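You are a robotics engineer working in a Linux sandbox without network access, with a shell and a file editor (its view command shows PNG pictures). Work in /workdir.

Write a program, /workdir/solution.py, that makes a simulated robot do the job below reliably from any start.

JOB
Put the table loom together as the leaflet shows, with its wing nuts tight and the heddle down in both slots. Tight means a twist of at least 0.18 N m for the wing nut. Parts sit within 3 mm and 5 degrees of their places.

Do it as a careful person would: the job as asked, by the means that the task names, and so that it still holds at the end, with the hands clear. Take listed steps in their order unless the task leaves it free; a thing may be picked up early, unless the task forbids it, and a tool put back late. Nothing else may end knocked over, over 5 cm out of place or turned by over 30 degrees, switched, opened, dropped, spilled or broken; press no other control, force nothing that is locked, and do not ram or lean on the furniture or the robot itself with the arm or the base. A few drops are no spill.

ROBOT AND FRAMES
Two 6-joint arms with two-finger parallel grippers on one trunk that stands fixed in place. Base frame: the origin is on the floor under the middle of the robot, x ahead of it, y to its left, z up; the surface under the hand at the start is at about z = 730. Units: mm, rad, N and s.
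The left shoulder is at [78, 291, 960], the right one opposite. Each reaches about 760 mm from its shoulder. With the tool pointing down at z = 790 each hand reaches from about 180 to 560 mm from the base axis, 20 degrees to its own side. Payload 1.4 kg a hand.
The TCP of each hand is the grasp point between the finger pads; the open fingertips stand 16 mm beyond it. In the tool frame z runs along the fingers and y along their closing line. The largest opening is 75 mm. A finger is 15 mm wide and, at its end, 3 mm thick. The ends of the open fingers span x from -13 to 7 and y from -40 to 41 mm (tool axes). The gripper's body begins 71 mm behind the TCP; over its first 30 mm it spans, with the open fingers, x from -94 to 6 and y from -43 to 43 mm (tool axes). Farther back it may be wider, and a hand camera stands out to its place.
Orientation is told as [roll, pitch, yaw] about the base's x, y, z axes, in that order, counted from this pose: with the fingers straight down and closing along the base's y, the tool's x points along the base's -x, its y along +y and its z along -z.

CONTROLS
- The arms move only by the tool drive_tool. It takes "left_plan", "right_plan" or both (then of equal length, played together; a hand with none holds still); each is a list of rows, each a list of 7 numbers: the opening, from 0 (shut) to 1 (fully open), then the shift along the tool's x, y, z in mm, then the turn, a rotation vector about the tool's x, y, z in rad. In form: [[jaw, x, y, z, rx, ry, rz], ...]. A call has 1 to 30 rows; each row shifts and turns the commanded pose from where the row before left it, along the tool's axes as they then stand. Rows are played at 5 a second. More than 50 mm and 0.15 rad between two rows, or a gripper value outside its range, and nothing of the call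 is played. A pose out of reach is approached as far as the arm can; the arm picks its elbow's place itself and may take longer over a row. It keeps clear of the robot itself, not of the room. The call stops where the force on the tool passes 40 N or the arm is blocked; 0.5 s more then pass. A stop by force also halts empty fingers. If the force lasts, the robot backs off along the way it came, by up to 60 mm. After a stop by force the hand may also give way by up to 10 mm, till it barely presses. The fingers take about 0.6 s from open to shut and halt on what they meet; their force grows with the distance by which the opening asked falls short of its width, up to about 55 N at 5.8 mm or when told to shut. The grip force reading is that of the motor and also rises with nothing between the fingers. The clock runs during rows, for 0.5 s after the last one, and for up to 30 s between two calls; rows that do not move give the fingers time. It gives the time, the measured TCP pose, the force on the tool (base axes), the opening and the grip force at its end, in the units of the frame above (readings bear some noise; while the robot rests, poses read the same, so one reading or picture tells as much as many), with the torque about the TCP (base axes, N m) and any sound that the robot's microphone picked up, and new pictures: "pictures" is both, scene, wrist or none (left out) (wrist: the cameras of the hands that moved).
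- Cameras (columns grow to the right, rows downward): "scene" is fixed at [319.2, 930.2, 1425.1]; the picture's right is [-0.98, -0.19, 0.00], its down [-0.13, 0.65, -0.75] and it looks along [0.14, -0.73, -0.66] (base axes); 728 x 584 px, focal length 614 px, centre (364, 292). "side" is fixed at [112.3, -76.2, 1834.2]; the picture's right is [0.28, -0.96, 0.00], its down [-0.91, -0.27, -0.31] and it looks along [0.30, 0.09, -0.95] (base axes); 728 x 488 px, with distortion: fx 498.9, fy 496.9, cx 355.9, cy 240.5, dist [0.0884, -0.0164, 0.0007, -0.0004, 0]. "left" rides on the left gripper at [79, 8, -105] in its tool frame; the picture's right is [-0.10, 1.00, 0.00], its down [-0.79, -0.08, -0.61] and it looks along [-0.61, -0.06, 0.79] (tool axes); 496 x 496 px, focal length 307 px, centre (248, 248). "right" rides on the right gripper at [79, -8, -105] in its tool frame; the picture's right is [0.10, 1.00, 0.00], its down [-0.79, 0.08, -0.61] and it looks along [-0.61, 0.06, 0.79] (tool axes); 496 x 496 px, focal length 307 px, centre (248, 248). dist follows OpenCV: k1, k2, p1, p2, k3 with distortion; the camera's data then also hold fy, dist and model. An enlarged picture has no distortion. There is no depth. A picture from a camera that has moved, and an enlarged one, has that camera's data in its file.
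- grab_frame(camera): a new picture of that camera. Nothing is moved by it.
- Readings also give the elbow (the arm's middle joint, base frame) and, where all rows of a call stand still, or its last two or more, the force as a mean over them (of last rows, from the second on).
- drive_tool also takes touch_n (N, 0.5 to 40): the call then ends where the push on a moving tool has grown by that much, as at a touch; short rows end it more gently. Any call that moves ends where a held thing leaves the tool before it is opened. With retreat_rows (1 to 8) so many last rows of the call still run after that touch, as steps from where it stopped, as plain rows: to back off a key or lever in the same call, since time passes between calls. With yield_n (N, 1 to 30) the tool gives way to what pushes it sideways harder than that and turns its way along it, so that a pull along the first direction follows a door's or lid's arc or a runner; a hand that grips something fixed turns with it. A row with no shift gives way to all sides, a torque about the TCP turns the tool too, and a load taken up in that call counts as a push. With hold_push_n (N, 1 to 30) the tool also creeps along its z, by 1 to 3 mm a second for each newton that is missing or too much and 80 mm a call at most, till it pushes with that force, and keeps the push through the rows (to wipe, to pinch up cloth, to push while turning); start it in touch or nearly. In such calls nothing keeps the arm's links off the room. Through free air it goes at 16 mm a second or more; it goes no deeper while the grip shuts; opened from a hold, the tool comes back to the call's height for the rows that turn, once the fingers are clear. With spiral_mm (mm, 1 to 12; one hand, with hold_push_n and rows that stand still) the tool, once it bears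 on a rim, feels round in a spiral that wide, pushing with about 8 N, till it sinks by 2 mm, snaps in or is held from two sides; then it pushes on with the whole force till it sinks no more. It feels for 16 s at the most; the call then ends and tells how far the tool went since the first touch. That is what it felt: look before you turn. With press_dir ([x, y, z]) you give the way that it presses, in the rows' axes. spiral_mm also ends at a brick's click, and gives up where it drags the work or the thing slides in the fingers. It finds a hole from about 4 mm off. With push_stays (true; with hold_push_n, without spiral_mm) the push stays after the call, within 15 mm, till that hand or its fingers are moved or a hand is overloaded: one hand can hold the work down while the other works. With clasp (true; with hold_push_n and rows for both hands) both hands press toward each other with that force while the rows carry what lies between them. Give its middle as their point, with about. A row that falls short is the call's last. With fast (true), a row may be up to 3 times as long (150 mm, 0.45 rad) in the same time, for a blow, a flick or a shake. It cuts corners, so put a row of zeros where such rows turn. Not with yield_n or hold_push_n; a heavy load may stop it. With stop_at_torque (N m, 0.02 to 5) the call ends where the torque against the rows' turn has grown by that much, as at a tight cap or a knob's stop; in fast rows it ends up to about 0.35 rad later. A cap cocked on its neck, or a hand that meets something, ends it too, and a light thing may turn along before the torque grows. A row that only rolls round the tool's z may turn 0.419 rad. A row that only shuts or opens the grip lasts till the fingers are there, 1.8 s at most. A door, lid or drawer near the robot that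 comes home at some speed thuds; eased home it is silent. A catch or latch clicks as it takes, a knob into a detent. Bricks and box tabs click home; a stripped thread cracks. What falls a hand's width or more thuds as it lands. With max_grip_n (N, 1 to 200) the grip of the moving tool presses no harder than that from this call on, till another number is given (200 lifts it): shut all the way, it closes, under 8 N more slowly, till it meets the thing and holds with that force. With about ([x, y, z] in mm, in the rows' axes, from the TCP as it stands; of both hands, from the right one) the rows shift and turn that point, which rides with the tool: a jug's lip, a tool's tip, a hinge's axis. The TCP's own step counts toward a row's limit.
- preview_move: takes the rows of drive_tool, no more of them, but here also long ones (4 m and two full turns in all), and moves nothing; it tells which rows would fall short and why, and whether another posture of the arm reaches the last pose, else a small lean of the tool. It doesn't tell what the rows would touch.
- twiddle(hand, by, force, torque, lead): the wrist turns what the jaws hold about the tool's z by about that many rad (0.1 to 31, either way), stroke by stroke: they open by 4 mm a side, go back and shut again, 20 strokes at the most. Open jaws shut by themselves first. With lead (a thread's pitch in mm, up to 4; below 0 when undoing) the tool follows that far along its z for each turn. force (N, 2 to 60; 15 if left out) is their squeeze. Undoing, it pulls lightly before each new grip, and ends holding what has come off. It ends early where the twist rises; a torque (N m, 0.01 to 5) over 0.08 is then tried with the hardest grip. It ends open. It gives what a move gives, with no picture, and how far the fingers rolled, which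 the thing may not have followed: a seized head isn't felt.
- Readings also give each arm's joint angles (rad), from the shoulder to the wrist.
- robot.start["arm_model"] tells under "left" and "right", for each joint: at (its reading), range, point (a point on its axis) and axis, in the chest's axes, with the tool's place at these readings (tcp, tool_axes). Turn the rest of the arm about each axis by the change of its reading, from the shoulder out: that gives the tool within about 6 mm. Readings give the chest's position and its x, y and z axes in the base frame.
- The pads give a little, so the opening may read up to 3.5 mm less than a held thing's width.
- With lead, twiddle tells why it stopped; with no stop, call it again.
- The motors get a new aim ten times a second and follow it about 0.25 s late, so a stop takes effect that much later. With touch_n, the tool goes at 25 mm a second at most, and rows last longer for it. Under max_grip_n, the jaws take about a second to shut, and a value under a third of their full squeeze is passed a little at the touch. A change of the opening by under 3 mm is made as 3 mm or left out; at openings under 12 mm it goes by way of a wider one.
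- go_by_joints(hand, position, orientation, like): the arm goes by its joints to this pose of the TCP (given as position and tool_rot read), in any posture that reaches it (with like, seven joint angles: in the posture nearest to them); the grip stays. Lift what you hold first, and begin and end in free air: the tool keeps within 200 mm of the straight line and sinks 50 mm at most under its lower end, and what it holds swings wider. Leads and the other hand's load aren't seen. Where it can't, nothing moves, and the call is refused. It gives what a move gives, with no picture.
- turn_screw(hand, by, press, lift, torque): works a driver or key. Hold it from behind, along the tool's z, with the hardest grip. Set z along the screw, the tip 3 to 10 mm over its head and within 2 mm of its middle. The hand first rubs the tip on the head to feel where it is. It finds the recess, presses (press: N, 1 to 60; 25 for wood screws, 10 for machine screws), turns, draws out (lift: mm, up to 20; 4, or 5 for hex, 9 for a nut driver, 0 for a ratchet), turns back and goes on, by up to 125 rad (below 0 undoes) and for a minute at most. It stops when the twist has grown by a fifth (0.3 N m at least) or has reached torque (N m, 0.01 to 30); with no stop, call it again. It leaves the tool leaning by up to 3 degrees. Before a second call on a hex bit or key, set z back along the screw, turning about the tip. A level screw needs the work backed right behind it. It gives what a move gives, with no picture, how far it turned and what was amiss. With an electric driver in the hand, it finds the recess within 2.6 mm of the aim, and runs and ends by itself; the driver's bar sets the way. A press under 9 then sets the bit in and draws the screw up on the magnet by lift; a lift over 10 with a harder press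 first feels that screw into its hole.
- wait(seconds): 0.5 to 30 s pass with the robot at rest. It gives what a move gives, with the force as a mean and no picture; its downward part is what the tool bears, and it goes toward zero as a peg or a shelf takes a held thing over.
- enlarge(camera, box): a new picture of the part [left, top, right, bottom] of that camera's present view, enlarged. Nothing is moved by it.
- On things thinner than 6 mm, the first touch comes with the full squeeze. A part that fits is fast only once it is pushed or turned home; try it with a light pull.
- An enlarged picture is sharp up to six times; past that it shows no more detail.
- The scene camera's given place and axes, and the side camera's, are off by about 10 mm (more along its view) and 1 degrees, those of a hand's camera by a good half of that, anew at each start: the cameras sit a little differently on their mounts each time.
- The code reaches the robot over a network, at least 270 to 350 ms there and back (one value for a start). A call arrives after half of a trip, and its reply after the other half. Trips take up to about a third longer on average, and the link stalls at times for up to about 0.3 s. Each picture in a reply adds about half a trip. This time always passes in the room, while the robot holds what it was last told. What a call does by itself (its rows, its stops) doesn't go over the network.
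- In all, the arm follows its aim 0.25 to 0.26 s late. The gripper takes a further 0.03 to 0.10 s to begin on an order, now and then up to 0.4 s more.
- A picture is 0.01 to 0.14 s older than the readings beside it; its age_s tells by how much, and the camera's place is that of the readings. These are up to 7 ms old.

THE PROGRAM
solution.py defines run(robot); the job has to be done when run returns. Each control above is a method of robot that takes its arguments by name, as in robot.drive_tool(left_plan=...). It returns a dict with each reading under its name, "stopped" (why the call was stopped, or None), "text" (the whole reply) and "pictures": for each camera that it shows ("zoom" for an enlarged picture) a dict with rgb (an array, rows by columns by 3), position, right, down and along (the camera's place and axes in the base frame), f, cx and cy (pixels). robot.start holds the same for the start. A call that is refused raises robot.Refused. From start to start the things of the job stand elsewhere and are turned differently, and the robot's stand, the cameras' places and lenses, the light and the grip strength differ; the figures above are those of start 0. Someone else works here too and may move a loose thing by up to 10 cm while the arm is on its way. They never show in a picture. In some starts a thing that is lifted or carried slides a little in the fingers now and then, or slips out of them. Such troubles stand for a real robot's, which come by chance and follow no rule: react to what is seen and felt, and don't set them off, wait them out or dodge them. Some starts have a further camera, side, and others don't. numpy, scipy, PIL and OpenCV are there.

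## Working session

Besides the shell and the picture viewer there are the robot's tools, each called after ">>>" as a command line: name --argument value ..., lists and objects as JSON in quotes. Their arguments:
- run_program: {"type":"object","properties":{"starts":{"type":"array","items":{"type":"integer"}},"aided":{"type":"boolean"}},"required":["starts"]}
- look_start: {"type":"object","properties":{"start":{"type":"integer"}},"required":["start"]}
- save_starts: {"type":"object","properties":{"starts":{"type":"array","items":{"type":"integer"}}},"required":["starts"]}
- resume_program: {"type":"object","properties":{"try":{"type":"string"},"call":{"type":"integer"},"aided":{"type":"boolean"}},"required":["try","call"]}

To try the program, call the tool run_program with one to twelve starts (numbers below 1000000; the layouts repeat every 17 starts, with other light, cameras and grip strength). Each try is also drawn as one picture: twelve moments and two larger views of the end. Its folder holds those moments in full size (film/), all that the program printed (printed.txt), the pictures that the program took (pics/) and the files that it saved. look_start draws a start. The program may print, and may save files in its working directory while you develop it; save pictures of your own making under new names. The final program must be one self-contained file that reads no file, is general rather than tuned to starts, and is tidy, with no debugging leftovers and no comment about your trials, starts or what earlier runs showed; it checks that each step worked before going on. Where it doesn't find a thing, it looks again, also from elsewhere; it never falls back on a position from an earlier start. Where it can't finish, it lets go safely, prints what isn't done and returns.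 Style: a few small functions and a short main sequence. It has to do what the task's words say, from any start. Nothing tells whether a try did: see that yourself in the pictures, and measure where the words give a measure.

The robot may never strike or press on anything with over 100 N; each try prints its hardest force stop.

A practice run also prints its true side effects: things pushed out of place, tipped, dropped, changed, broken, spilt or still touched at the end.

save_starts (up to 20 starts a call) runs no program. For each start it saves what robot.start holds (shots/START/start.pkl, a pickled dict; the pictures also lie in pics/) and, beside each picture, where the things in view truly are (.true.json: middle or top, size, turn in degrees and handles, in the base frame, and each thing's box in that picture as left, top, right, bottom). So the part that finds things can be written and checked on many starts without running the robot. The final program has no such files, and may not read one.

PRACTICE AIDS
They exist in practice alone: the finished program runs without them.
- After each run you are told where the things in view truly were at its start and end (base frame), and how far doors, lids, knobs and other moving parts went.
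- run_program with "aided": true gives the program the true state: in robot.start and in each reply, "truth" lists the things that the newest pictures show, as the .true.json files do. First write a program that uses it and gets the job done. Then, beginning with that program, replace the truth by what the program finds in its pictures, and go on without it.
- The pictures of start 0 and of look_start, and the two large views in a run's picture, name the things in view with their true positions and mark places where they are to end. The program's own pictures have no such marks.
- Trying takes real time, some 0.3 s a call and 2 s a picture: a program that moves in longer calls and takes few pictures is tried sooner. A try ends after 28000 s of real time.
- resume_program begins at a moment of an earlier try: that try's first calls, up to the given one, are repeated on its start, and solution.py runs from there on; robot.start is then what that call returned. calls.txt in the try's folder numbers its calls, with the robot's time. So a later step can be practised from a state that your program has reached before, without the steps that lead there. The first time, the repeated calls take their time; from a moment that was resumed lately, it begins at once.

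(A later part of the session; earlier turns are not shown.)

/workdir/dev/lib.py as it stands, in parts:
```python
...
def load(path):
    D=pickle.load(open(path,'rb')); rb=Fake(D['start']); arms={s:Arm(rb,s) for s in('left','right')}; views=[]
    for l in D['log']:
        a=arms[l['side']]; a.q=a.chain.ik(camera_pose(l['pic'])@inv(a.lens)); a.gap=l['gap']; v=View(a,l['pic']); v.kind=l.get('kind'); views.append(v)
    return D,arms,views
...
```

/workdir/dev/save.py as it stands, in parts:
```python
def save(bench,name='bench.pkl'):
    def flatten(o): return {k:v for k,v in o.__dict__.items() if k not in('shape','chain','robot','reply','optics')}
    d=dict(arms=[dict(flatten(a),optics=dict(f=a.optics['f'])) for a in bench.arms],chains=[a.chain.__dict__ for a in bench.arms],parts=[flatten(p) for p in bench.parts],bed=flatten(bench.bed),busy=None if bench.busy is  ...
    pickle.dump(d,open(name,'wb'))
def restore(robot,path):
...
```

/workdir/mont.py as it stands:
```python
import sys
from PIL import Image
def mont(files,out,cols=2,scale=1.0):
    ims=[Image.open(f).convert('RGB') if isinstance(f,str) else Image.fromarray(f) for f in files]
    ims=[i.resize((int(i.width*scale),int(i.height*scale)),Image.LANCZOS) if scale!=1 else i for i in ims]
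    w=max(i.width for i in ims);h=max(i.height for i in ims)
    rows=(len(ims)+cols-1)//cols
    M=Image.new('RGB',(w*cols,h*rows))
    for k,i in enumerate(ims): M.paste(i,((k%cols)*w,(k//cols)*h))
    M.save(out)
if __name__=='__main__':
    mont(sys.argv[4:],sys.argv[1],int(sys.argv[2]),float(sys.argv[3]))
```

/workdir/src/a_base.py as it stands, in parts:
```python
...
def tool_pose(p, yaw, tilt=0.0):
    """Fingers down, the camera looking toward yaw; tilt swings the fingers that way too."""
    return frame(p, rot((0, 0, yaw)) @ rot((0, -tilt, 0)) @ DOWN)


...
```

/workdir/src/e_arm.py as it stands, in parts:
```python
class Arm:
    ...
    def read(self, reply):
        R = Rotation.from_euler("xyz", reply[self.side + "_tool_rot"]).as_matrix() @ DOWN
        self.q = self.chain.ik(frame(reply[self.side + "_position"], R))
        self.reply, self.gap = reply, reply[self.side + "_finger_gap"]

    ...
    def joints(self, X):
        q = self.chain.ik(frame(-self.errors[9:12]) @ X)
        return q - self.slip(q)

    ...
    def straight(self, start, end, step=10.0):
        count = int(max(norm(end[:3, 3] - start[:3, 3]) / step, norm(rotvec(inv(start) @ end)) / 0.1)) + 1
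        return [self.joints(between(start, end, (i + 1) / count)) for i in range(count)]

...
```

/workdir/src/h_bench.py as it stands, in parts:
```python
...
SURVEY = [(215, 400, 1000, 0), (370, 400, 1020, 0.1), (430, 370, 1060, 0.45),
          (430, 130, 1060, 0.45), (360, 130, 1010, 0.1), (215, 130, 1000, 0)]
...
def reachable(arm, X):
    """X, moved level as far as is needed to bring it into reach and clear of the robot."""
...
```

View /workdir/runs/030_start0/film.png

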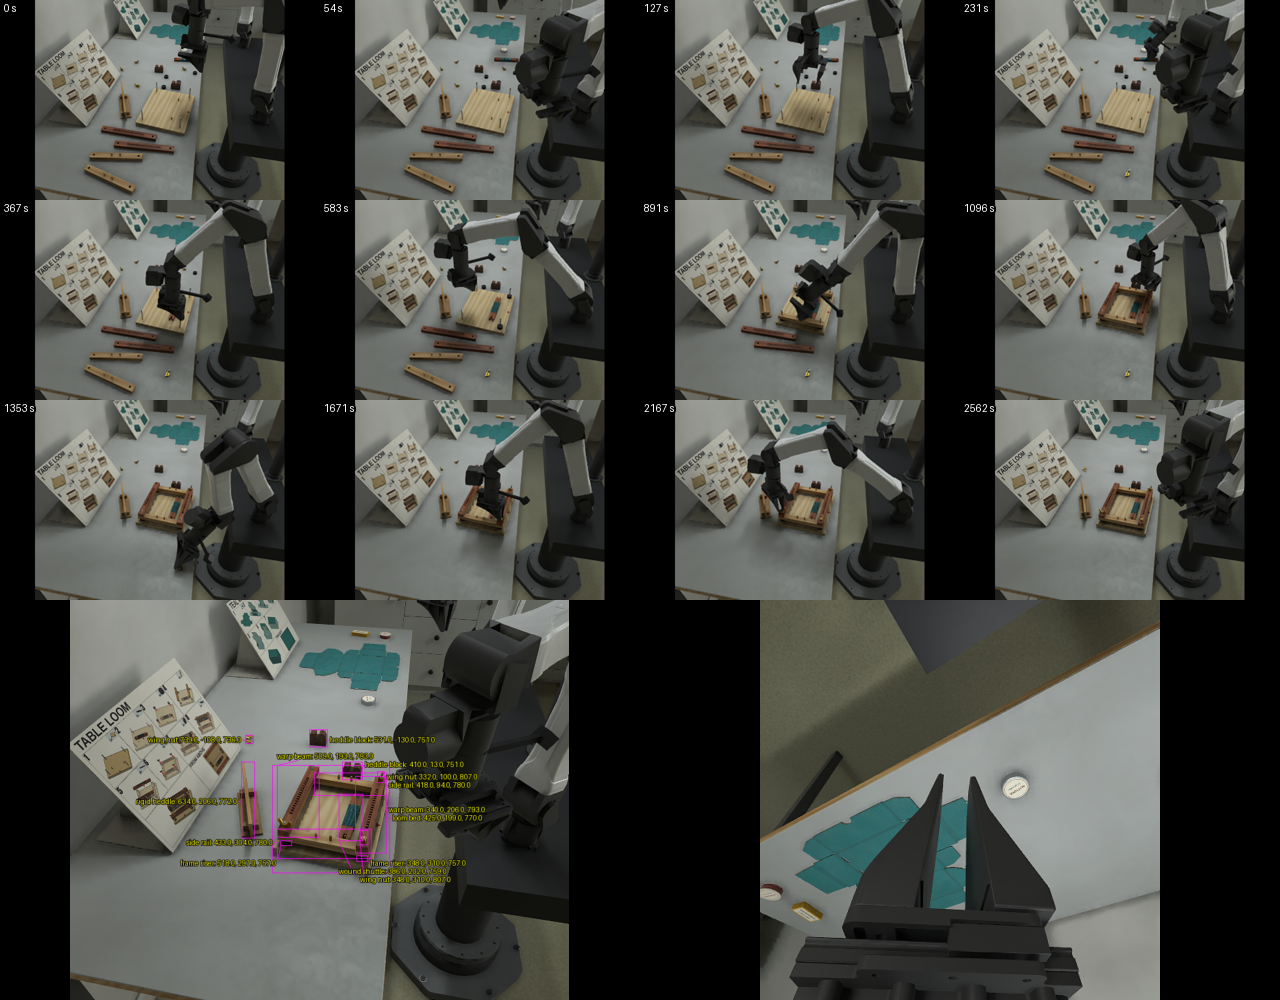

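```bash
cd /workdir; ls runs/030_start0/pics | wc -l; ls runs/030_start0/pics | sed -n '100,112p'; f=$(ls runs/030_start0/pics/*.true.json | sed -n 120p); echo $f; head -c 1500 $f; echo; cat ${f%.true.json}.json | head -c 700; echo; sed -n '280,300p' runs/030_start0/calls.txt | cut -c1-200; cat dev/h9.py; cat dev/lib.py | head -60; df -h . | tail -1
```

```text
698
1128_left.png
1130_left.json
1130_left.png
1132_left.json
1132_left.png
1134_left.json
1134_left.png
1136_left.json
1136_left.png
1140_right.json
1140_right.png
1142_right.json
1142_right.png



280 686.3 s drive_tool
281 688.2 s drive_tool
282 690.5 s drive_tool
283 692.5 s drive_tool
284 692.9 s grab_frame
285 700.5 s drive_tool
286 702.8 s drive_tool
287 703.3 s grab_frame
288 709.0 s drive_tool
289 709.4 s grab_frame
290 715.8 s drive_tool
291 716.2 s grab_frame
292 722.9 s drive_tool
293 723.3 s grab_frame
294 729.9 s drive_tool
295 730.3 s grab_frame
296 732.6 s drive_tool
297 735.0 s drive_tool
298 736.8 s drive_tool
299 743.7 s drive_tool
300 745.3 s drive_tool
exec(open('/workdir/dev/lib.py').read())
KN={'loom bed':'bed','rigid heddle':'heddle','warp beam':'beam','side rail':'rail','wing nut':'nut','frame riser':'riser','heddle block':'block','wound shuttle':'shuttle'}
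def true_parts(st):
    out=[]
    for t in things(st):
        k=KN[t['name']]; out.append((k,shift(*t['centre'][:2],738 if k=='heddle' else 730,np.radians(t['yaw']+(90 if k in('rail','block') else 0)))))
    return out
def loaded(f,C):
    D,arms,views=load(f); c=C[f]
    for s,a in arms.items(): a.errors=c['errors'][s]; a.white=c['white'][s]
    for v in views: v.update()
    P=true_parts(D['start']); G=c['bed']@inv([T for k,T in P if k=='bed'][0])
    return D,arms,views,[(k,G@T) for k,T in P]
import sys,glob,pickle,time,inspect,os
sys.path.insert(0,'/workdir')
for _f in sorted(glob.glob('/workdir/src/[a-y]_*.py')): exec(open(_f).read())
from mont import mont
from scipy.spatial import cKDTree
np.set_printoptions(precision=2,suppress=True,linewidth=200)
class Fake:
    def __init__(s,start): s.start=start
def things(st):
    t=st['truth']; return t['things'] if isinstance(t,dict) else t
def load(path):
    D=pickle.load(open(path,'rb')); rb=Fake(D['start']); arms={s:Arm(rb,s) for s in('left','right')}; views=[]
    for l in D['log']:
        a=arms[l['side']]; a.q=a.chain.ik(camera_pose(l['pic'])@inv(a.lens)); a.gap=l['gap']; v=View(a,l['pic']); v.kind=l.get('kind'); views.append(v)
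    return D,arms,views
def draw(view,items,others=(),scale=1):
    img=cv2.resize(view.rgb,None,fx=scale,fy=scale,interpolation=cv2.INTER_CUBIC)
    for k,(shape,T) in enumerate(items):
        i,w=outline(view,shape,T,[*others,*hand_of(view,shape)])
        for u in (view.project(apply(T,shape.points[i]))+0.5)*scale-0.5:
            cv2.circle(img,tuple(np.rint(u*8).astype(int)),6,[(0,255,0),(255,0,255),(0,255,255)][k%3],-1,cv2.LINE_AA,3)
    return img
def refine(build,obs,free,rounds=4,fixed={},psig=1.5):
    P={k:v.default for k,v in inspect.signature(build).parameters.items()}; P.update(fixed)
    for rd in range(rounds):
        cache={}
        def shapes(kw):
            key=str(kw)
            if key not in cache:
                S=build(**{**P,**kw}); Ds=[]
                for k in free:
                    S2=build(**{**P,**kw,k:P[k]+0.02})
                    d,j=cKDTree(np.c_[S2.points,np.abs(S2.along)*3]).query(np.c_[S.points,np.abs(S.along)*3])
                    D=S2.points[j]-S.points; D-=S.along*(D*S.along).sum(1)[:,None]; D[norm(D)>0.1]=0
                    Ds.append(D/0.02)
                cache[key]=S,np.array(Ds)
            return cache[key]
        n=len(free); HH=np.eye(n)/psig**2; gg=np.zeros(n); qs=[]
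        for o in obs:
            S,Ds=shapes(o.get('kw',{})); T0=o['T']; piv=o.get('pivot',T0); oth=o.get('others',())
            T,q,_=fit(o['views'],S,o.get('Tf',T0),o['sigma'],piv,oth,reaches=o.get('first',(8,6,4,3,2,1.5)) if rd==0 else (3,2,1.5))
            o['Tf']=T; o['S']=S; o['q']=q; qs.append(q)
            H=np.zeros((6+n,6+n)); g=np.zeros(6+n); sg=np.array(o['sigma'],float)
            H[:6,:6]=np.diag(sg**-2); g[:6]=-H[:6,:6]@untwist(inv(piv)@T@inv(T0)@piv)
            for v in o['views']:
                i,w0=outline(v,S,T,[*oth,*hand_of(v,S)])
                if not len(i): continue
                u,nn,J=linearise(v,S,T,i,piv); reach=3 if rd<rounds-2 else 1.5
                off,w=find_edges(v,u,nn,reach); w=w*w0/(1+(off/reach)**2)**2*o.get('w',1)
                Jp=np.stack([((v.project(apply(T,S.points[i]+0.01*D[i]))-u)*nn).sum(1)/0.01 for D in Ds],1)
                A=np.c_[J,Jp]; H+=(A.T*w)@A; g+=(A.T*w)@off
            K=np.linalg.solve(H[:6,:6],H[:6,6:]).T
            HH+=H[6:,6:]-K@H[:6,6:]; gg+=g[6:]-K@g[:6]
        d=np.linalg.solve(HH,gg)
        for k,x in zip(free,d): P[k]=round(float(P[k]+x),2)
    print('q',np.round(np.mean(qs),3),', '.join(f'{k}={P[k]}' for k in free))
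    return P
/dev/vda        252G  3.1G   79G   4% /ls: cannot access 'runs/030_start0/pics/*.true.json': No such file or directory
cat: .json: No such file or directory
```

```bash
cd /workdir; for s in 13 2 10; do echo "== $s"; grep -e '^PLAN' -e TROUBLE -e HALT -e RAKE -e TOW -e TIGHTEN -e misfit -e '^stroke' runs/030_start$s/notes.txt | grep -v 'force on the tool changed' | awk '/^stroke/{n++; next} {if(n) printf("   (%d strokes)\n", n); n=0; print}' | cut -c1-130 | sed 's/ t [0-9.]*$//' ; done
```

```text
== 13
PLAN riser left [375.  73.] [400. 460. 730.] 0.0 -2.39 call 51
PLAN nut right [373. -29.] [360. -80. 730.] 0.0 -2.39 call 70
TOW (105, -85) [-40.   0.   0.] left [1.5707963267948966, 0.2] 0.3 call 90
TOW (-105, -85) [-39.99  -0.69   0.  ] left [1.5707963267948966, 0] 0.3 call 106
TOW (-105, -85) [-32.01   4.85   0.  ] left [1.5707963267948966, 0] 0.3 call 119
TOW (105, -85) [-23.34   5.23   0.  ] left [1.5707963267948966, 0] 0.3 call 132
PLAN shuttle right [ 646. -221.] [ 400. -380.  730.] 1.8 0.09 call 145
HALT stopped in row 7 (right hand): the held thing left the tool; the commanded pose is now the measured one []
TROUBLE the shuttle is not in the hand call 155 bed[456, 102, 770] -92/0; riser[492, -408, 737] 33/0; riser[452, -360, 737] -83/0;
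HALT None ['left hand out of reach, approached as far as the arm can: row 6 (row 6: joint 4 at its end (1 is at the shoulder); sho
TROUBLE the arm was stopped on its way call 165 bed[456, 102, 770] -92/0; riser[492, -408, 737] 33/0; riser[452, -360, 737] -83/0;
HALT None ['left hand out of reach, approached as far as the arm can: row 1 (row 1: joint 4 at its end (1 is at the shoulder); sho
PLAN shuttle right [ 655. -220.] [ 380. -200.  730.] 1.8 0.21 call 196
PLAN shuttle right [ 382. -200.] [419. 103. 748.] 0.45 -0.94 call 213
   (2 strokes)
misfit shuttle 0.65 [ 0.24 -0.25 -1.21  0.09 -0.39  0.01]
PLAN riser right [ 496. -414.] [368.   2. 748.] 0.0 -1.5 call 239
   (2 strokes)
misfit riser 0.58 [-1.56 -1.79  0.62  0.12 -0.61 -0.02]
PLAN riser left [399. 457.] [375. 214. 748.] 0.0 -1.49 call 272
   (7 strokes)
misfit riser 0.66 [ 2.96  0.02  0.93  0.16 -0.33  0.01]
PLAN riser right [ 455. -366.] [539.  -6. 748.] 0.68 -0.77 call 316
   (2 strokes)
misfit riser 0.68 [ 1.59 -0.05 -1.1  -0.16  0.59  0.1 ]
RAKE riser right 740.61 [ 0.75  0.07 -0.66] call 341
PLAN riser right [ 730. -229.] [380. 300. 730.] 1.32 -0.48 call 361
PLAN riser left [385. 303.] [548. 203. 748.] 0.0 -1.09 call 381
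HALT None ['left hand out of reach, approached as far as the arm can: row 2 (row 2: joint 4 at its end (1 is at the shoulder); sho
TROUBLE the hand was stopped on its way down call 398 bed[456, 102, 770] -92/0; riser[368, 0, 757] 78/0; riser[538, -5, 757] -40/0
PLAN riser left [397. 459.] [546. 203. 748.] 0.0 -1.13 call 439
HALT None ['left hand out of reach, approached as far as the arm can: row 1 (row 1: joint 4 at its end (1 is at the shoulder); sho
TROUBLE the hand was stopped on its way down call 461 bed[456, 102, 770] -92/0; riser[368, 0, 757] 78/0; riser[538, -5, 757] -40/0
== 2
TOW (105, 85) [30.  0.  0.] left [1.5707963267948966, 0] 0.3 call 52
TOW (105, -85) [21.99  2.48  0.  ] left [-1.5707963267948966, 0] 0.3 call 66
PLAN shuttle right [550. -80.] [ 300. -140.  730.] 0.9 -1.1 call 79
PLAN shuttle left [ 297. -140.] [347. 142. 748.] 0.22 -1.26 call 96
   (2 strokes)
misfit shuttle 0.61 [ 1.72  0.01 -1.45  0.47 -0.56  0.04]
PLAN riser left [381. -48.] [465. 247. 748.] 0.0 -1.5 call 124
   (4 strokes)
misfit riser 0.64 [ 0.03 -0.43  0.33  0.19 -0.19 -0.01]
PLAN riser left [436.  -1.] [259. 275. 748.] 0.0 -1.43 call 159
   (2 strokes)
TROUBLE the riser sticks call 193 bed[352, 180, 770] -8/0; riser[467, 250, 757] -48/0; riser[482, -211, 737] 137/0; riser[402, -23
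HALT None ['right hand out of reach, approached as far as the arm can: row 1 (row 1: joint 4 at its end (1 is at the shoulder); sh
TROUBLE the arm was stopped on its way call 227 bed[352, 180, 770] -8/0; riser[467, 250, 757] -48/0; riser[482, -211, 737] 137/0; 
HALT None ['right hand out of reach, approached as far as the arm can: row 1 (row 1: joint 4 at its end (1 is at the shoulder); sh
HALT None ['right hand out of reach, approached as far as the arm can: row 1 (row 1: joint 4 at its end (1 is at the shoulder); sh
TROUBLE the arm was stopped on its way call 258 bed[352, 180, 770] -8/0; riser[467, 250, 757] -48/0; riser[482, -211, 737] 137/0; 
HALT None ['right hand out of reach, approached as far as the arm can: row 1 (row 1: joint 4 at its end (1 is at the shoulder); sh
PLAN riser left [279. 603.] [258. 275. 748.] 0.0 -1.39 call 291
   (2 strokes)
misfit riser 0.64 [ 0.01 -0.04  0.09  0.34  0.26  0.03]
PLAN riser right [ 400. -241.] [233. 107. 748.] 0.0 -1.31 call 321
   (2 strokes)
misfit riser 0.56 [-0.78 -1.48  0.4   0.46 -0.2  -0.05]
PLAN riser right [ 478. -217.] [441.  85. 748.] 0.68 -0.82 call 349
   (2 strokes)
misfit riser 0.71 [ 0.95 -0.2  -0.36  0.07 -0.01  0.07]
PLAN rail left [411. 588.] [455. 164. 762.] 0.0 -1.43 call 376
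   (4 strokes)
TROUBLE the rail sticks call 407 bed[352, 180, 770] -8/0; riser[467, 250, 757] -48/0; riser[445, 82, 757] 180/0; riser[236, 110, 7
== 10
PLAN shuttle right [ 581. -151.] [ 500. -100.  730.] 0.9 -0.91 call 51
PLAN shuttle right [499. -99.] [387. 125. 748.] 0.45 -0.96 call 68
   (3 strokes)
misfit shuttle 0.69 [-0.19  0.3  -0.54 -0.16 -0.05  0.02]
PLAN riser right [ 511. -257.] [338.  23. 748.] 0.0 -1.5 call 89
   (14 strokes)
misfit riser 0.6 [-3.56 -0.15  0.32 -0.33 -0.01  0.08]
PLAN riser left [270.  68.] [343. 234. 748.] 0.0 -1.49 call 149
   (3 strokes)
misfit riser 0.66 [ 1.71 -0.42  0.88  0.17 -0.05  0.  ]
PLAN riser right [ 456. -283.] [508.  19. 748.] 0.68 -0.82 call 186
   (2 strokes)
misfit riser 0.64 [ 1.46 -0.13 -0.87 -0.25  0.4  -0.02]
PLAN riser left [ 317. -269.] [511. 230. 748.] 0.9 -0.25 call 214
   (3 strokes)
misfit riser 0.68 [-0.28 -0.9   0.22  0.12  0.02 -0.02]
PLAN rail left [411. 431.] [430. 229. 762.] 0.3 -1.19 call 248
   (3 strokes)
TROUBLE the rail sticks call 274 bed[420, 125, 770] -90/0; riser[335, 20, 757] 155/0; riser[505, 230, 757] -143/0; riser[335, 230,
HALT None ['left hand out of reach, approached as far as the arm can: row 6 (row 6: joint 4 at its end (1 is at the shoulder); sho
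TROUBLE the arm was stopped on its way call 290 bed[420, 125, 770] -90/0; riser[335, 20, 757] 155/0; riser[505, 230, 757] -143/0; 
HALT None ['left hand out of reach, approached as far as the arm can: row 1 (row 1: joint 4 at its end (1 is at the shoulder); sho
PLAN rail left [355. 557.] [425. 230. 762.] 0.3 -1.19 call 321
   (3 strokes)
TROUBLE the rail sticks call 349 bed[420, 125, 770] -90/0; riser[335, 20, 757] 155/0; riser[505, 230, 757] -143/0; riser[335, 230,
PLAN rail left [383. 486.] [425. 230. 762.] 0.3 -1.19 call 388
   (3 strokes)
misfit rail 0.71 [ 0.27 -0.27 -1.58 -0.12  0.38 -0.25]
PLAN rail left [361. 557.] [426.  20. 762.] 0.3 -0.98 call 411
   (4 strokes)
misfit rail 0.72 [-1.42  0.56 -0.06 -0.53  0.4  -0.38]
PLAN beam left [414. 310.] [344. 123. 782.] 0.0 -1.45 call 437
   (2 strokes)
misfit beam 0.72 [ 1.12 -0.14 -0.99 -1.11  0.62  0.2 ]
PLAN beam left [389. 382.] [511. 125. 782.] 0.0 -1.26 call 459
   (2 strokes)
misfit beam 0.73 [-0.02 -1.17 -1.73 -0.75 -0.43  0.32]
PLAN nut right [ 387. -193.] [342.  19. 804.] 0.0 -1.5 call 479
   (2 strokes)
TIGHTEN left 0 0.0 0.3 call 506
HALT stopped in row 3 (left hand): the held thing left the tool; the commanded pose is now the measured one []
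PLAN nut left [ 432. -105.] [342. 231. 804.] 0.68 -0.82 call 609
   (1 strokes)
HALT stopped in row 18 (left hand): the force on the tool passed its limit at 40 N (the readings are from after the stop); the com
TROUBLE the hand was stopped on its way down call 625 bed[420, 125, 770] -90/0; riser[334, 21, 757] 154/0; riser[505, 230, 757] -1
```

```bash
cd /workdir; grep -h "out of reach" runs/030_start*/replies.txt | cut -c1-330 | sort | uniq -c | sort -rn | head -14; grep -A22 '^#398 ' runs/030_start13/replies.txt | grep -v -e right_ -e chest| cut -c1-260;  grep -A22 '^#165 ' runs/030_start13/replies.txt | grep -v -e right_ -e chest| cut -c1-260; python - <<'E'
import pickle
s=pickle.load(open('/workdir/shots/0/start.pkl','rb'))
print(s['arm_model']['left']['range'])
E
```

```text
      3 left hand out of reach, approached as far as the arm can: row 1 (row 1: joint 4 at its end (1 is at the shoulder); short by 4.0 mm and 0.017 rad)
      2 right hand out of reach, approached as far as the arm can: row 1 (row 1: joint 4 at its end (1 is at the shoulder); short by 4.0 mm and 0.017 rad)
      2 left hand out of reach, approached as far as the arm can: row 1 (row 1: joint 4 at its end (1 is at the shoulder); short by 5.0 mm and 0.017 rad)
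      1 right hand out of reach, approached as far as the arm can: row 1 (row 1: joint 4 at its end (1 is at the shoulder); short by 3.0 mm and 0.017 rad)
      1 right hand out of reach, approached as far as the arm can: row 1 (row 1: joint 4 at its end (1 is at the shoulder); short by 3.0 mm and 0.0 rad)
      1 left hand out of reach, approached as far as the arm can: row 7 (row 7: joint 4 at its end (1 is at the shoulder); short by 9.0 mm and 0.0 rad)
      1 left hand out of reach, approached as far as the arm can: row 7 (row 7: joint 4 at its end (1 is at the shoulder); short by 16.0 mm and 0.0 rad)
      1 left hand out of reach, approached as far as the arm can: row 6 (row 6: joint 4 at its end (1 is at the shoulder); short by 8.0 mm and 0.0 rad)
      1 left hand out of reach, approached as far as the arm can: row 6 (row 6: joint 4 at its end (1 is at the shoulder); short by 17.0 mm and 0.0 rad)
      1 left hand out of reach, approached as far as the arm can: row 6 (row 6: joint 4 at its end (1 is at the shoulder); short by 15.0 mm and 0.0 rad)
      1 left hand out of reach, approached as far as the arm can: row 2 (row 2: joint 4 at its end (1 is at the shoulder); short by 10.0 mm and 0.017 rad)
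      1 left hand out of reach, approached as far as the arm can: row 1 (row 1: the arm can't take that pose from this posture; short by 0.0 mm and 0.105 rad)
      1 left hand out of reach, approached as far as the arm can: row 1 (row 1: the arm can't take that pose from this posture; short by 0.0 mm and 0.087 rad)
      1 left hand out of reach, approached as far as the arm can: row 1 (row 1: the arm can't take that pose from this posture; short by 0.0 mm and 0.07 rad)
#398 drive_tool [('left_plan', 19)]
clock: 969.9
left_position: [555.3, 238.4, 883.6]
left_tool_rot: [-0.054, -0.012, -2.037]
left_force: [-2.8, 1.9, -0.3]
left_wrist_torque: [-0.01, -0.02, 0.01]
left_finger_gap: 21.9
left_gripper_force: 55.2
left_joint angles: [0.209, 1.054, 0.0, 0.623, 1.52, 1.573, -1.827]
left_elbow: [303.9, 248.0, 1089.8]
left hand out of reach, approached as far as the arm can: row 2 (row 2: joint 4 at its end (1 is at the shoulder); short by 10.0 mm and 0.017 rad)
left joints allow a turn about the tool's z of: [0.175, 0.0]
#399 drive_tool [('left_plan', 30)]
#165 drive_tool [('left_plan', 14)]
clock: 440.4
left_position: [307.1, 489.6, 1016.3]
left_tool_rot: [-0.018, 0.009, -0.038]
left_force: [-3.0, -2.1, -1.0]
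left_wrist_torque: [0.05, 0.0, -0.01]
left_finger_gap: 74.7
left_gripper_force: 0.0
left_joint angles: [-0.578, 0.318, 0.0, 1.314, 1.527, 1.562, -0.616]
left_elbow: [146.1, 355.9, 1211.0]
left hand out of reach, approached as far as the arm can: row 6 (row 6: joint 4 at its end (1 is at the shoulder); short by 15.0 mm and 0.0 rad)
left joints allow a turn about the tool's z of: [1.396, -0.524]
#166 drive_tool [('left_plan', 2)]
[[-2.58309, 3.01942], [-1.53589, 2.05949], [0.0, 0.0], [0.03491, 3.05433], [-1.53589, 1.53589], [0.03491, 3.10669], [-2.05949, 2.05949]]
```

```bash
cd /workdir; awk '/^PLAN.*call 159/{p=1} /^TROUBLE/{if(p){print substr($0,1,400); exit}} p' runs/030_start2/notes.txt | grep -v -e TEXT -e show | cut -c1-140; echo;  awk '/^PLAN.*call 609/{p=1} /^TROUBLE/{if(p){print substr($0,1,900); exit}} p' runs/030_start10/notes.txt | grep -v -e TEXT | cut -c1-900; echo; awk '/^PLAN.*call 248/{p=1} /^TROUBLE/{if(p){print substr($0,1,400); exit}} p' runs/030_start10/notes.txt | grep -v -e TEXT -e HALT| cut -c1-140
```

```text
PLAN riser left [436.  -1.] [259. 275. 748.] 0.0 -1.43 call 159 t 4154.91
inspect riser [-0.94 -4.98  0.04] 3.06 0.79 0.31
inspect riser [-0.14  0.37  0.04] -8.56 0.71 0.25
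at grasp [-0.83  2.42 -2.11] [-0.78  2.14 -2.2 ]
inspect riser [1.26 1.35 0.06] -2.11 0.71 0.31
at grasp [ 0.49 -0.54 -1.83] [-1.49 -0.09 -3.7 ]
gripped 22.1 24.0
lifted 22.1
   held 0.6 [ 1.23 -0.35 -0.66 -0.25 -0.06 -0.  ] 21.9
   bed 0.58 [-2.1   4.52 -0.42  0.2  -0.05  0.64]
   held 0.6 [ 1.38 -0.37 -0.91 -0.35  0.11 -0.  ] 21.9
   bed 0.52 [-0.62 -1.87  0.13  0.12 -0.08 -0.13]
stroke riser 0 [-0.87  7.49 -2.51 -0.05  0.08  0.48] [-2.25 -2.25] F [-0.8, -0.8, 12.3]
   held 0.53 [ 1.4  -0.32 -0.76  0.17 -0.36 -0.  ] 21.9
   bed 0.5 [-0.45 -1.08  0.73  0.08 -0.13 -0.1 ]
stroke riser 1 [  0.6   -0.48 -15.51  -0.12   0.49  -0.12] [-15.65 -15.65] F [0.1, 0.1, 1.0]
home 0 [ 0.71 -0.58 47.61 -0.65  0.03 -0.11] F [0.1, 0.1, 1.0] None
HALT stopped in row 15 (left hand): the force on the tool changed by as much as was asked; the commanded pose now lies on the row's line, as
home 1 [-0.05 -0.21  3.55 -0.17 -0.28 -0.01] F [0.0, 0.0, 1.4] stopped in row 15 (left hand): the force on the tool changed by as much as wa
HALT stopped in row 4 (left hand): the force on the tool changed by as much as was asked; the commanded pose now lies on the row's line, as 
home 2 [ 0.   -0.23  3.68 -0.27  0.26  0.2 ] F [-0.4, 0.0, 0.8] stopped in row 4 (left hand): the force on the tool changed by as much as wa
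HALT stopped in row 5 (left hand): the force on the tool changed by as much as was asked; the commanded pose now lies on the row's line, as 
home 3 [ 0.21  0.02  3.57  0.1  -0.97  0.24] F [0.0, -0.5, 1.0] stopped in row 5 (left hand): the force on the tool changed by as much as wa
HALT stopped in row 4 (left hand): the force on the tool changed by as much as was asked; the commanded pose now lies on the row's line, as 
home 4 [ 0.44 -0.43  4.04  1.49  0.64  0.41] F [0.8, -0.7, 1.6] stopped in row 4 (left hand): the force on the tool changed by as much as wa
HALT stopped in row 4 (left hand): the force on the tool changed by as much as was asked; the commanded pose now lies on the row's line, as 
home 5 [ 0.18 -0.7   4.3  -2.71 -0.4   0.19] F [-1.1, -0.7, 0.9] stopped in row 4 (left hand): the force on the tool changed by as much as w
HALT stopped in row 3 (left hand): the force on the tool changed by as much as was asked; the commanded pose now lies on the row's line, as 
TROUBLE the riser sticks call 193 bed[352, 180, 770] -8/0; riser[467, 250, 757] -48/0; riser[482, -211, 737] 137/0; riser[402, -237, 737] 15

PLAN nut left [ 432. -105.] [342. 231. 804.] 0.68 -0.82 call 609 t 4989.71
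inspect nut [ 1.36 -3.33 -0.01] -2.45 0.67 0.52
  show 148
inspect nut [ 2.68 -0.05  0.12] -0.22 0.63 0.54
  show 149
at grasp [ 1.23 -0.75 -1.68] [-1.43 -0.75 -1.78]
gripped 13.2 14.66
lifted 13.2
   held 0.46 [-0.43 -0.45  1.68  0.44 -0.88  0.91] 13.2
   bed 0.47 [ 0.83  0.3  -1.84 -0.2   0.05 -0.17]
  show 150
  show 151
   held 0.43 [-1.07 -0.43  2.3   0.78 -0.6   0.81] 13.2
   bed 0.39 [ 0.7  -1.09 -0.91 -0.19 -0.03 -0.2 ]
  show 152
  show 153
stroke nut 0 [ 1.22  4.95 -1.6   0.17 -0.11  0.09] [-1.92 -1.92] F [-4.1, 2.1, 14.8]
HALT stopped in row 18 (left hand): the force on the tool passed its limit at 40 N (the readings are from after the stop); the commanded pose is now the measured one []
TROUBLE the hand was stopped on its way down call 625 bed[420, 125, 770] -90/0; riser[334, 21, 757] 154/0; riser[505, 230, 757] -144/0; riser[335, 231, 757] 14/0; riser[504, 19, 757] -45/0; rail[420, 20, 780] -91/0; rail[420, 230, 780] -91/0; beam[335, 125, 793] 90/0; beam[505, 125, 793] -90/0; block[662, -15, 751] 159/0; block[306, -105, 751] -9/0; heddle[583, 121, 772] -91/0; shuttle[380, 125, 759] 90/0; nut[258, 163, 739] -18/0; nut[669, 208, 739] -92/0; nut[334, 21, 807] 172/0

PLAN rail left [411. 431.] [430. 229. 762.] 0.3 -1.19 call 248 t 4284.06
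inspect rail [ 0.87  1.92 -0.02] 0.55 0.68 0
  show 79
inspect rail [ 0.39 -0.1  -0.05] 0.15 0.6 0
  show 80
at grasp [ 0.47  1.08 -0.05] [0.13 1.23 0.01]
gripped 23.3 24.0
lifted 23.3
   held 0.57 [-1.04  0.13  0.81 -0.81  0.05 -0.07] 23.3
   bed 0.71 [-0.13 -3.83  0.43 -0.01 -0.08 -0.16]
  show 81
   held 0.58 [-0.98 -0.26  2.89 -0.28  0.25 -0.12] 23.3
   bed 0.66 [-1.33  1.27  0.5   0.01 -0.06  0.11]
  show 82
stroke rail 0 [-0.5   3.27 -1.67  0.28 -0.21  0.09] [-3.79 -3.78] F [2.0, -0.5, 6.3]
   held 0.58 [-0.98 -0.29  3.05 -0.22  0.44 -0.09] 23.3
   bed 0.67 [ 1.56 -0.74  0.03 -0.01 -0.02 -0.25]
  show 83
stroke rail 1 [-0.04  1.86 -3.73  0.1   0.    0.25] [-3.65 -4.21] F [2.1, -0.5, 6.2]
   held 0.59 [-0.99 -0.25  2.83 -0.28  0.75 -0.03] 23.3
   bed 0.61 [-0.34  0.14  0.39  0.01 -0.03  0.09]
  show 84
stroke rail 2 [ -0.34  -0.25 -13.5   -0.15  -0.09   0.03] [-13.01 -13.64] F [1.1, 0.2, 0.0]
home 0 [-0.43 -0.21 37.32 -0.08  0.22 -0.02] F [1.1, 0.2, 0.0] None
home 1 [ 0.49 -0.51  7.27 -0.07 -0.11  0.07] F [-1.0, 0.6, 7.1] None
home 2 [ 1.03  0.92  6.52 -0.36 -0.21  0.35] F [-1.5, 0.0, 7.8] None
home 3 [ 1.08 -0.3   5.47  0.23 -0.81  0.25] F [-1.1, 1.3, 6.5] None
home 4 [ 0.7  -0.13  8.84  1.24  0.64  0.12] F [-2.2, 0.5, 7.2] None
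home 5 [ 1.1   0.22  6.43 -2.33 -0.43  0.5 ] F [-1.6, 0.0, 7.9] None
TROUBLE the rail sticks call 274 bed[420, 125, 770] -90/0; riser[335, 20, 757] 155/0; riser[505, 230, 757] -143/0; riser[335, 230, 757] 15/0
```

```bash
cd /workdir; awk '/^#15[3-9] |^#16[0-9] |^#170 /{p=1} /^#171 /{exit} p' runs/030_start13/replies.txt | grep -e '^#' -e left_position -e left_tool_rot -e 'out of reach' -e 'left_joint' | paste -sd' ' | sed 's/#/\n#/g' | sed 's/left_//g' | cut -c1-260; awk '/^#39[5-8] /{p=1} /^#399 /{exit} p' runs/030_start13/replies.txt | grep -e '^#' -e left_position -e left_tool_rot -e 'out of reach' -e 'left_joint' | paste -sd' ' | sed 's/#/\n#/g' | sed 's/left_//g' | cut -c1-260; python - <<'E'
exec(open('/workdir/dev/h9.py').read()); exec(open('/workdir/dev/save.py').read())
b=restore(None,'/workdir/runs/030_start13/bench145.pkl') if os.path.exists('/workdir/runs/030_start13/bench145.pkl') else restore(None,'/workdir/runs/030_start13/bench51.pkl')
a=b.arms[0]; print(a.chain.straight(), a.chain.links, a.errors[:9]*57.3)
for x,y,z,t in SURVEY:
    X=tool_pose((x+36,y+87,z),0,t); Y=reachable(a,X); print(X[:3,3],a.joints(X),Y[:3,3],a.joints(Y))
E
```

```text
#153 drive_tool [('right_plan', 4), ('max_grip_n', 10)] position: [194.5, 418.4, 999.2] tool_rot: [-0.01, 0.059, 0.567] joint angles: [-0.693, -0.131, 0.0, 1.883, 1.45, 1.567, -0.126] 
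#154 drive_tool [('right_plan', 7)] position: [194.5, 418.6, 999.2] tool_rot: [-0.008, 0.059, 0.567] joint angles: [-0.693, -0.131, 0.0, 1.883, 1.449, 1.569, -0.126] 
#155 drive_tool [('right_plan', 4), ('max_grip_n', 200)] position: [194.6, 418.5, 999.2] tool_rot: [-0.01, 0.059, 0.567] joint angles: [-0.691, -0.131, 0.0, 1.883, 1.449, 1.569, -0.126] 
#156 drive_tool [('right_plan', 2)] position: [194.6, 418.5, 999.2] tool_rot: [-0.01, 0.059, 0.567] joint angles: [-0.691, -0.131, 0.0, 1.883, 1.449, 1.569, -0.126] 
#157 drive_tool [('right_plan', 4), ('max_grip_n', 200)] position: [194.6, 418.5, 999.2] tool_rot: [-0.01, 0.059, 0.567] joint angles: [-0.691, -0.131, 0.0, 1.883, 1.449, 1.569, -0.126] 
#158 drive_tool [('right_plan', 8)] position: [194.6, 418.5, 999.2] tool_rot: [-0.01, 0.059, 0.567] joint angles: [-0.691, -0.131, 0.0, 1.883, 1.449, 1.569, -0.126] 
#159 drive_tool [('right_plan', 30)] position: [194.6, 418.5, 999.2] tool_rot: [-0.01, 0.059, 0.567] joint angles: [-0.693, -0.131, 0.0, 1.883, 1.449, 1.569, -0.126] 
#160 drive_tool [('right_plan', 10)] position: [194.6, 418.5, 999.2] tool_rot: [-0.01, 0.059, 0.567] joint angles: [-0.693, -0.131, 0.0, 1.883, 1.449, 1.569, -0.126] 
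#161 drive_tool [('plan', 4)] position: [194.6, 418.5, 999.3] tool_rot: [-0.011, 0.059, 0.565] joint angles: [-0.691, -0.131, 0.0, 1.883, 1.45, 1.569, -0.126] 
#162 drive_tool [('right_plan', 4)] position: [194.6, 418.5, 999.3] tool_rot: [-0.011, 0.059, 0.565] joint angles: [-0.691, -0.131, 0.0, 1.883, 1.45, 1.569, -0.126] 
#163 drive_tool [('plan', 10)] position: [248.5, 477.0, 1000.0] tool_rot: [-0.044, 0.056, -0.033] joint angles: [-0.646, 0.138, 0.0, 1.609, 1.464, 1.573, -0.677] 
#165 drive_tool [('plan', 14)] position: [307.1, 489.6, 1016.3] tool_rot: [-0.018, 0.009, -0.038] joint angles: [-0.578, 0.318, 0.0, 1.314, 1.527, 1.562, -0.616] left hand out of reach, approached as far as the arm can: row 6 (row 6: joint 4 at its end (1 is a
#166 drive_tool [('plan', 2)] position: [308.1, 488.3, 1016.0] tool_rot: [-0.017, 0.007, -0.031] joint angles: [-0.574, 0.318, 0.0, 1.314, 1.525, 1.56, -0.606] 
#167 drive_tool [('plan', 4), ('max_grip_n', 200)] position: [308.2, 488.2, 1015.9] tool_rot: [-0.017, 0.007, -0.031] joint angles: [-0.574, 0.318, 0.0, 1.314, 1.525, 1.56, -0.606] 
#168 drive_tool [('plan', 7)] position: [308.3, 488.3, 1016.3] tool_rot: [-0.017, 0.007, -0.031] joint angles: [-0.574, 0.318, 0.0, 1.312, 1.527, 1.56, -0.606] left hand out of reach, approached as far as the arm can: row 1 (row 1: joint 4 at its end (1 is at 
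#169 drive_tool [('plan', 10)] position: [198.8, 414.9, 999.9] tool_rot: [-0.014, 0.056, 0.566] joint angles: [-0.674, -0.131, 0.0, 1.88, 1.45, 1.562, -0.108] 
#170 drive_tool [('right_plan', 4)] position: [198.8, 414.9, 999.8] tool_rot: [-0.014, 0.056, 0.566] joint angles: [-0.674, -0.131, 0.0, 1.88, 1.45, 1.562, -0.108]

#395 drive_tool [('plan', 6)] position: [555.3, 238.5, 883.6] tool_rot: [-0.054, -0.012, -2.037] joint angles: [0.209, 1.052, 0.0, 0.625, 1.518, 1.573, -1.827] 
#398 drive_tool [('plan', 19)] position: [555.3, 238.4, 883.6] tool_rot: [-0.054, -0.012, -2.037] joint angles: [0.209, 1.054, 0.0, 0.623, 1.52, 1.573, -1.827] left hand out of reach, approached as far as the arm can: row 2 (row 2: joint 4 at its end (1 is at 
0.2400848881342069 [array([ 60. , 300. , -40.9]), array([20.02, -0.  , 40.9 ]), array([  0.  ,  -0.  , 264.02]), array([-59.97,   0.  , 244.96]), array([-0.  ,  0.  , 74.01]), array([-0.,  0.,  0.])] [-0.42  0.49 -0.48 -3.4   0.03 -2.43 -0.   -0.01 -0.  ]
[ 251.  487. 1000.] [0.65 0.12 1.62 1.46 1.57 0.68] [ 251.  487. 1000.] [0.65 0.12 1.62 1.46 1.57 0.68]
[ 406.  487. 1020.] [0.45 0.67 0.75 1.69 1.61 0.49] [ 406.  487. 1020.] [0.45 0.67 0.75 1.69 1.61 0.49]
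[ 466.  457. 1060.] [0.39 0.53 0.84 1.41 1.73 0.39] [ 466.  457. 1060.] [0.39 0.53 0.84 1.41 1.73 0.39]
[ 466.  217. 1060.] [-0.21  0.41  1.02  1.33  1.47 -0.16] [ 466.  217. 1060.] [-0.21  0.41  1.02  1.33  1.47 -0.16]
[ 396.  217. 1010.] [-0.22  0.42  1.19  1.5   1.55 -0.18] [ 396.  217. 1010.] [-0.22  0.42  1.19  1.5   1.55 -0.18]
[ 251.  217. 1000.] [-0.33 -0.05  1.8   1.45  1.57 -0.3 ] [ 251.  217. 1000.] [-0.33 -0.05  1.8   1.45  1.57 -0.3 ]
```

```bash
cd /workdir; awk '/^#61[89] |^#62[0-9] /{p=1} /^#628 /{exit} p' runs/030_start10/replies.txt | grep -e '^#' -e left_position -e left_tool_rot -e 'out of reach' -e 'left_joint' -e left_force -e stopped | paste -sd' ' | sed 's/#/\n#/g' | sed 's/left_//g' | cut -c1-330; cd runs/030_start10; python ../../mont.py /tmp/m.png 4 0.8 show_150.jpg show_151.jpg show_152.jpg show_153.jpg; cat ../../mont.py
```

```text
#618 drive_tool [('plan', 4), ('max_grip_n', 200)] position: [429.1, -92.2, 771.2] tool_rot: [0.005, -0.386, -0.691] force: [-1.5, 0.0, -1.6] joint angles: [0.822, 1.058, 0.0, 1.072, 0.63, 1.625, 0.122] 
#619 drive_tool [('plan', 25)] position: [298.8, 246.9, 867.9] tool_rot: [-0.021, -0.407, -0.415] force: [2.4, -1.5, 0.6] joint angles: [0.182, -0.204, 0.0, 2.475, 0.478, 1.459, -0.216] 
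#622 drive_tool [('plan', 18)] position: [332.5, 239.0, 821.1] tool_rot: [-0.018, -0.382, -0.406] force: [-4.1, 2.1, 14.8] joint angles: [0.194, 0.073, 0.0, 2.438, 0.258, 1.475, -0.197] 
#625 drive_tool [('plan', 18)] position: [332.1, 233.2, 815.7] tool_rot: [-0.018, -0.387, -0.402] force: [0.2, 0.0, -0.4] joint angles: [0.215, 0.089, 0.0, 2.452, 0.223, 1.482, -0.175] stopped in row 18 (left hand): the force on the tool passed its limit at 40 N (the readings are from after the stop); the commanded pose is now t
#626 drive_tool [('plan', 30)] position: [345.9, 511.7, 770.2] tool_rot: [-0.031, -0.403, 0.004] force: [0.6, 0.3, 2.0] joint angles: [-0.693, 0.485, 0.0, 2.133, 0.223, 1.293, -0.654] 
#627 drive_tool [('plan', 1)] position: [345.8, 511.7, 770.1] tool_rot: [-0.033, -0.403, 0.005] force: [0.5, -0.5, 2.2] joint angles: [-0.693, 0.485, 0.0, 2.133, 0.223, 1.293, -0.654] 
#630 drive_tool [('plan', 13)] position: [347.6, 512.3, 743.4] tool_rot: [-0.031, -0.408, 0.007] force: [-0.8, -0.5, 7.1] joint angles: [-0.693, 0.571, 0.0, 2.145, 0.122, 1.29, -0.651] 
#631 drive_tool [('plan', 3)] position: [347.6, 512.5, 743.7] tool_rot: [-0.032, -0.41, 0.007] force: [1.2, 0.1, -0.9] joint angles: [-0.693, 0.569, 0.0, 2.145, 0.122, 1.29, -0.649] 
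#632 drive_tool [('plan', 4), ('max_grip_n', 200)] position: [347.9, 513.1, 744.0] tool_rot: [-0.03, -0.41, 0.007] force: [1.6, 0.6, -0.6] joint angles: [-0.695, 0.569, 0.0, 2.145, 0.12, 1.292, -0.649] 
#633 drive_tool [('plan', 7)] position: [348.1, 513.4, 787.2] tool_rot: [-0.03, -0.408, 0.009] force: [-1.1, -1.4, -2.8] joint angles: [-0.693, 0.443, 0.0, 2.11, 0.284, 1.293, -0.648] 
#636 drive_tool [('plan', 2)] position: [348.9, 514.2, 786.0] tool_rot: [-0.026, -0.413, 0.009] force: [-2.6, -2.0, 1.6] joint angles: [-0.695, 0.447, 0.0, 2.114, 0.271, 1.293, -0.648] 
#637 drive_tool [('plan', 4), ('max_grip_n', 200)] position: [348.1, 514.5, 785.1] tool_rot: [-0.028, -0.412, 0.01] force: [-0.4, -0.7, 0.5] joint angles: [-0.696, 0.449, 0.0, 2.114, 0.271, 1.293, -0.648] 
#638 drive_tool [('plan', 7)] position: [348.7, 515.0, 828.2] tool_rot: [-0.03, -0.408, 0.011] force: [-0.3, -1.2, -1.5] joint angles: [-0.695, 0.347, 0.0, 2.049, 0.44, 1.293, -0.648] 
#639 drive_tool [('plan', 15)] position: [196.7, 420.1, 1001.0] tool_rot: [-0.032, 0.044, 0.574] force: [-0.5, -0.4, -1.6] joint angles: [-0.71, -0.133, 0.0, 1.874, 1.447, 1.546, -0.136] 
#640 drive_tool [('right_plan', 4)] position: [196.7, 420.2, 1001.1] tool_rot: [-0.03, 0.044, 0.574] force: [-1.2, -1.2, -1.7] joint angles: [-0.71, -0.133, 0.0, 1.873, 1.447, 1.546, -0.136]
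import sys
from PIL import Image
def mont(files,out,cols=2,scale=1.0):
    ims=[Image.open(f).convert('RGB') if isinstance(f,str) else Image.fromarray(f) for f in files]
    ims=[i.resize((int(i.width*scale),int(i.height*scale)),Image.LANCZOS) if scale!=1 else i for i in ims]
    w=max(i.width for i in ims);h=max(i.height for i in ims)
    rows=(len(ims)+cols-1)//cols
    M=Image.new('RGB',(w*cols,h*rows))
    for k,i in enumerate(ims): M.paste(i,((k%cols)*w,(k//cols)*h))
    M.save(out)
if __name__=='__main__':
    mont(sys.argv[4:],sys.argv[1],int(sys.argv[2]),float(sys.argv[3]))
```

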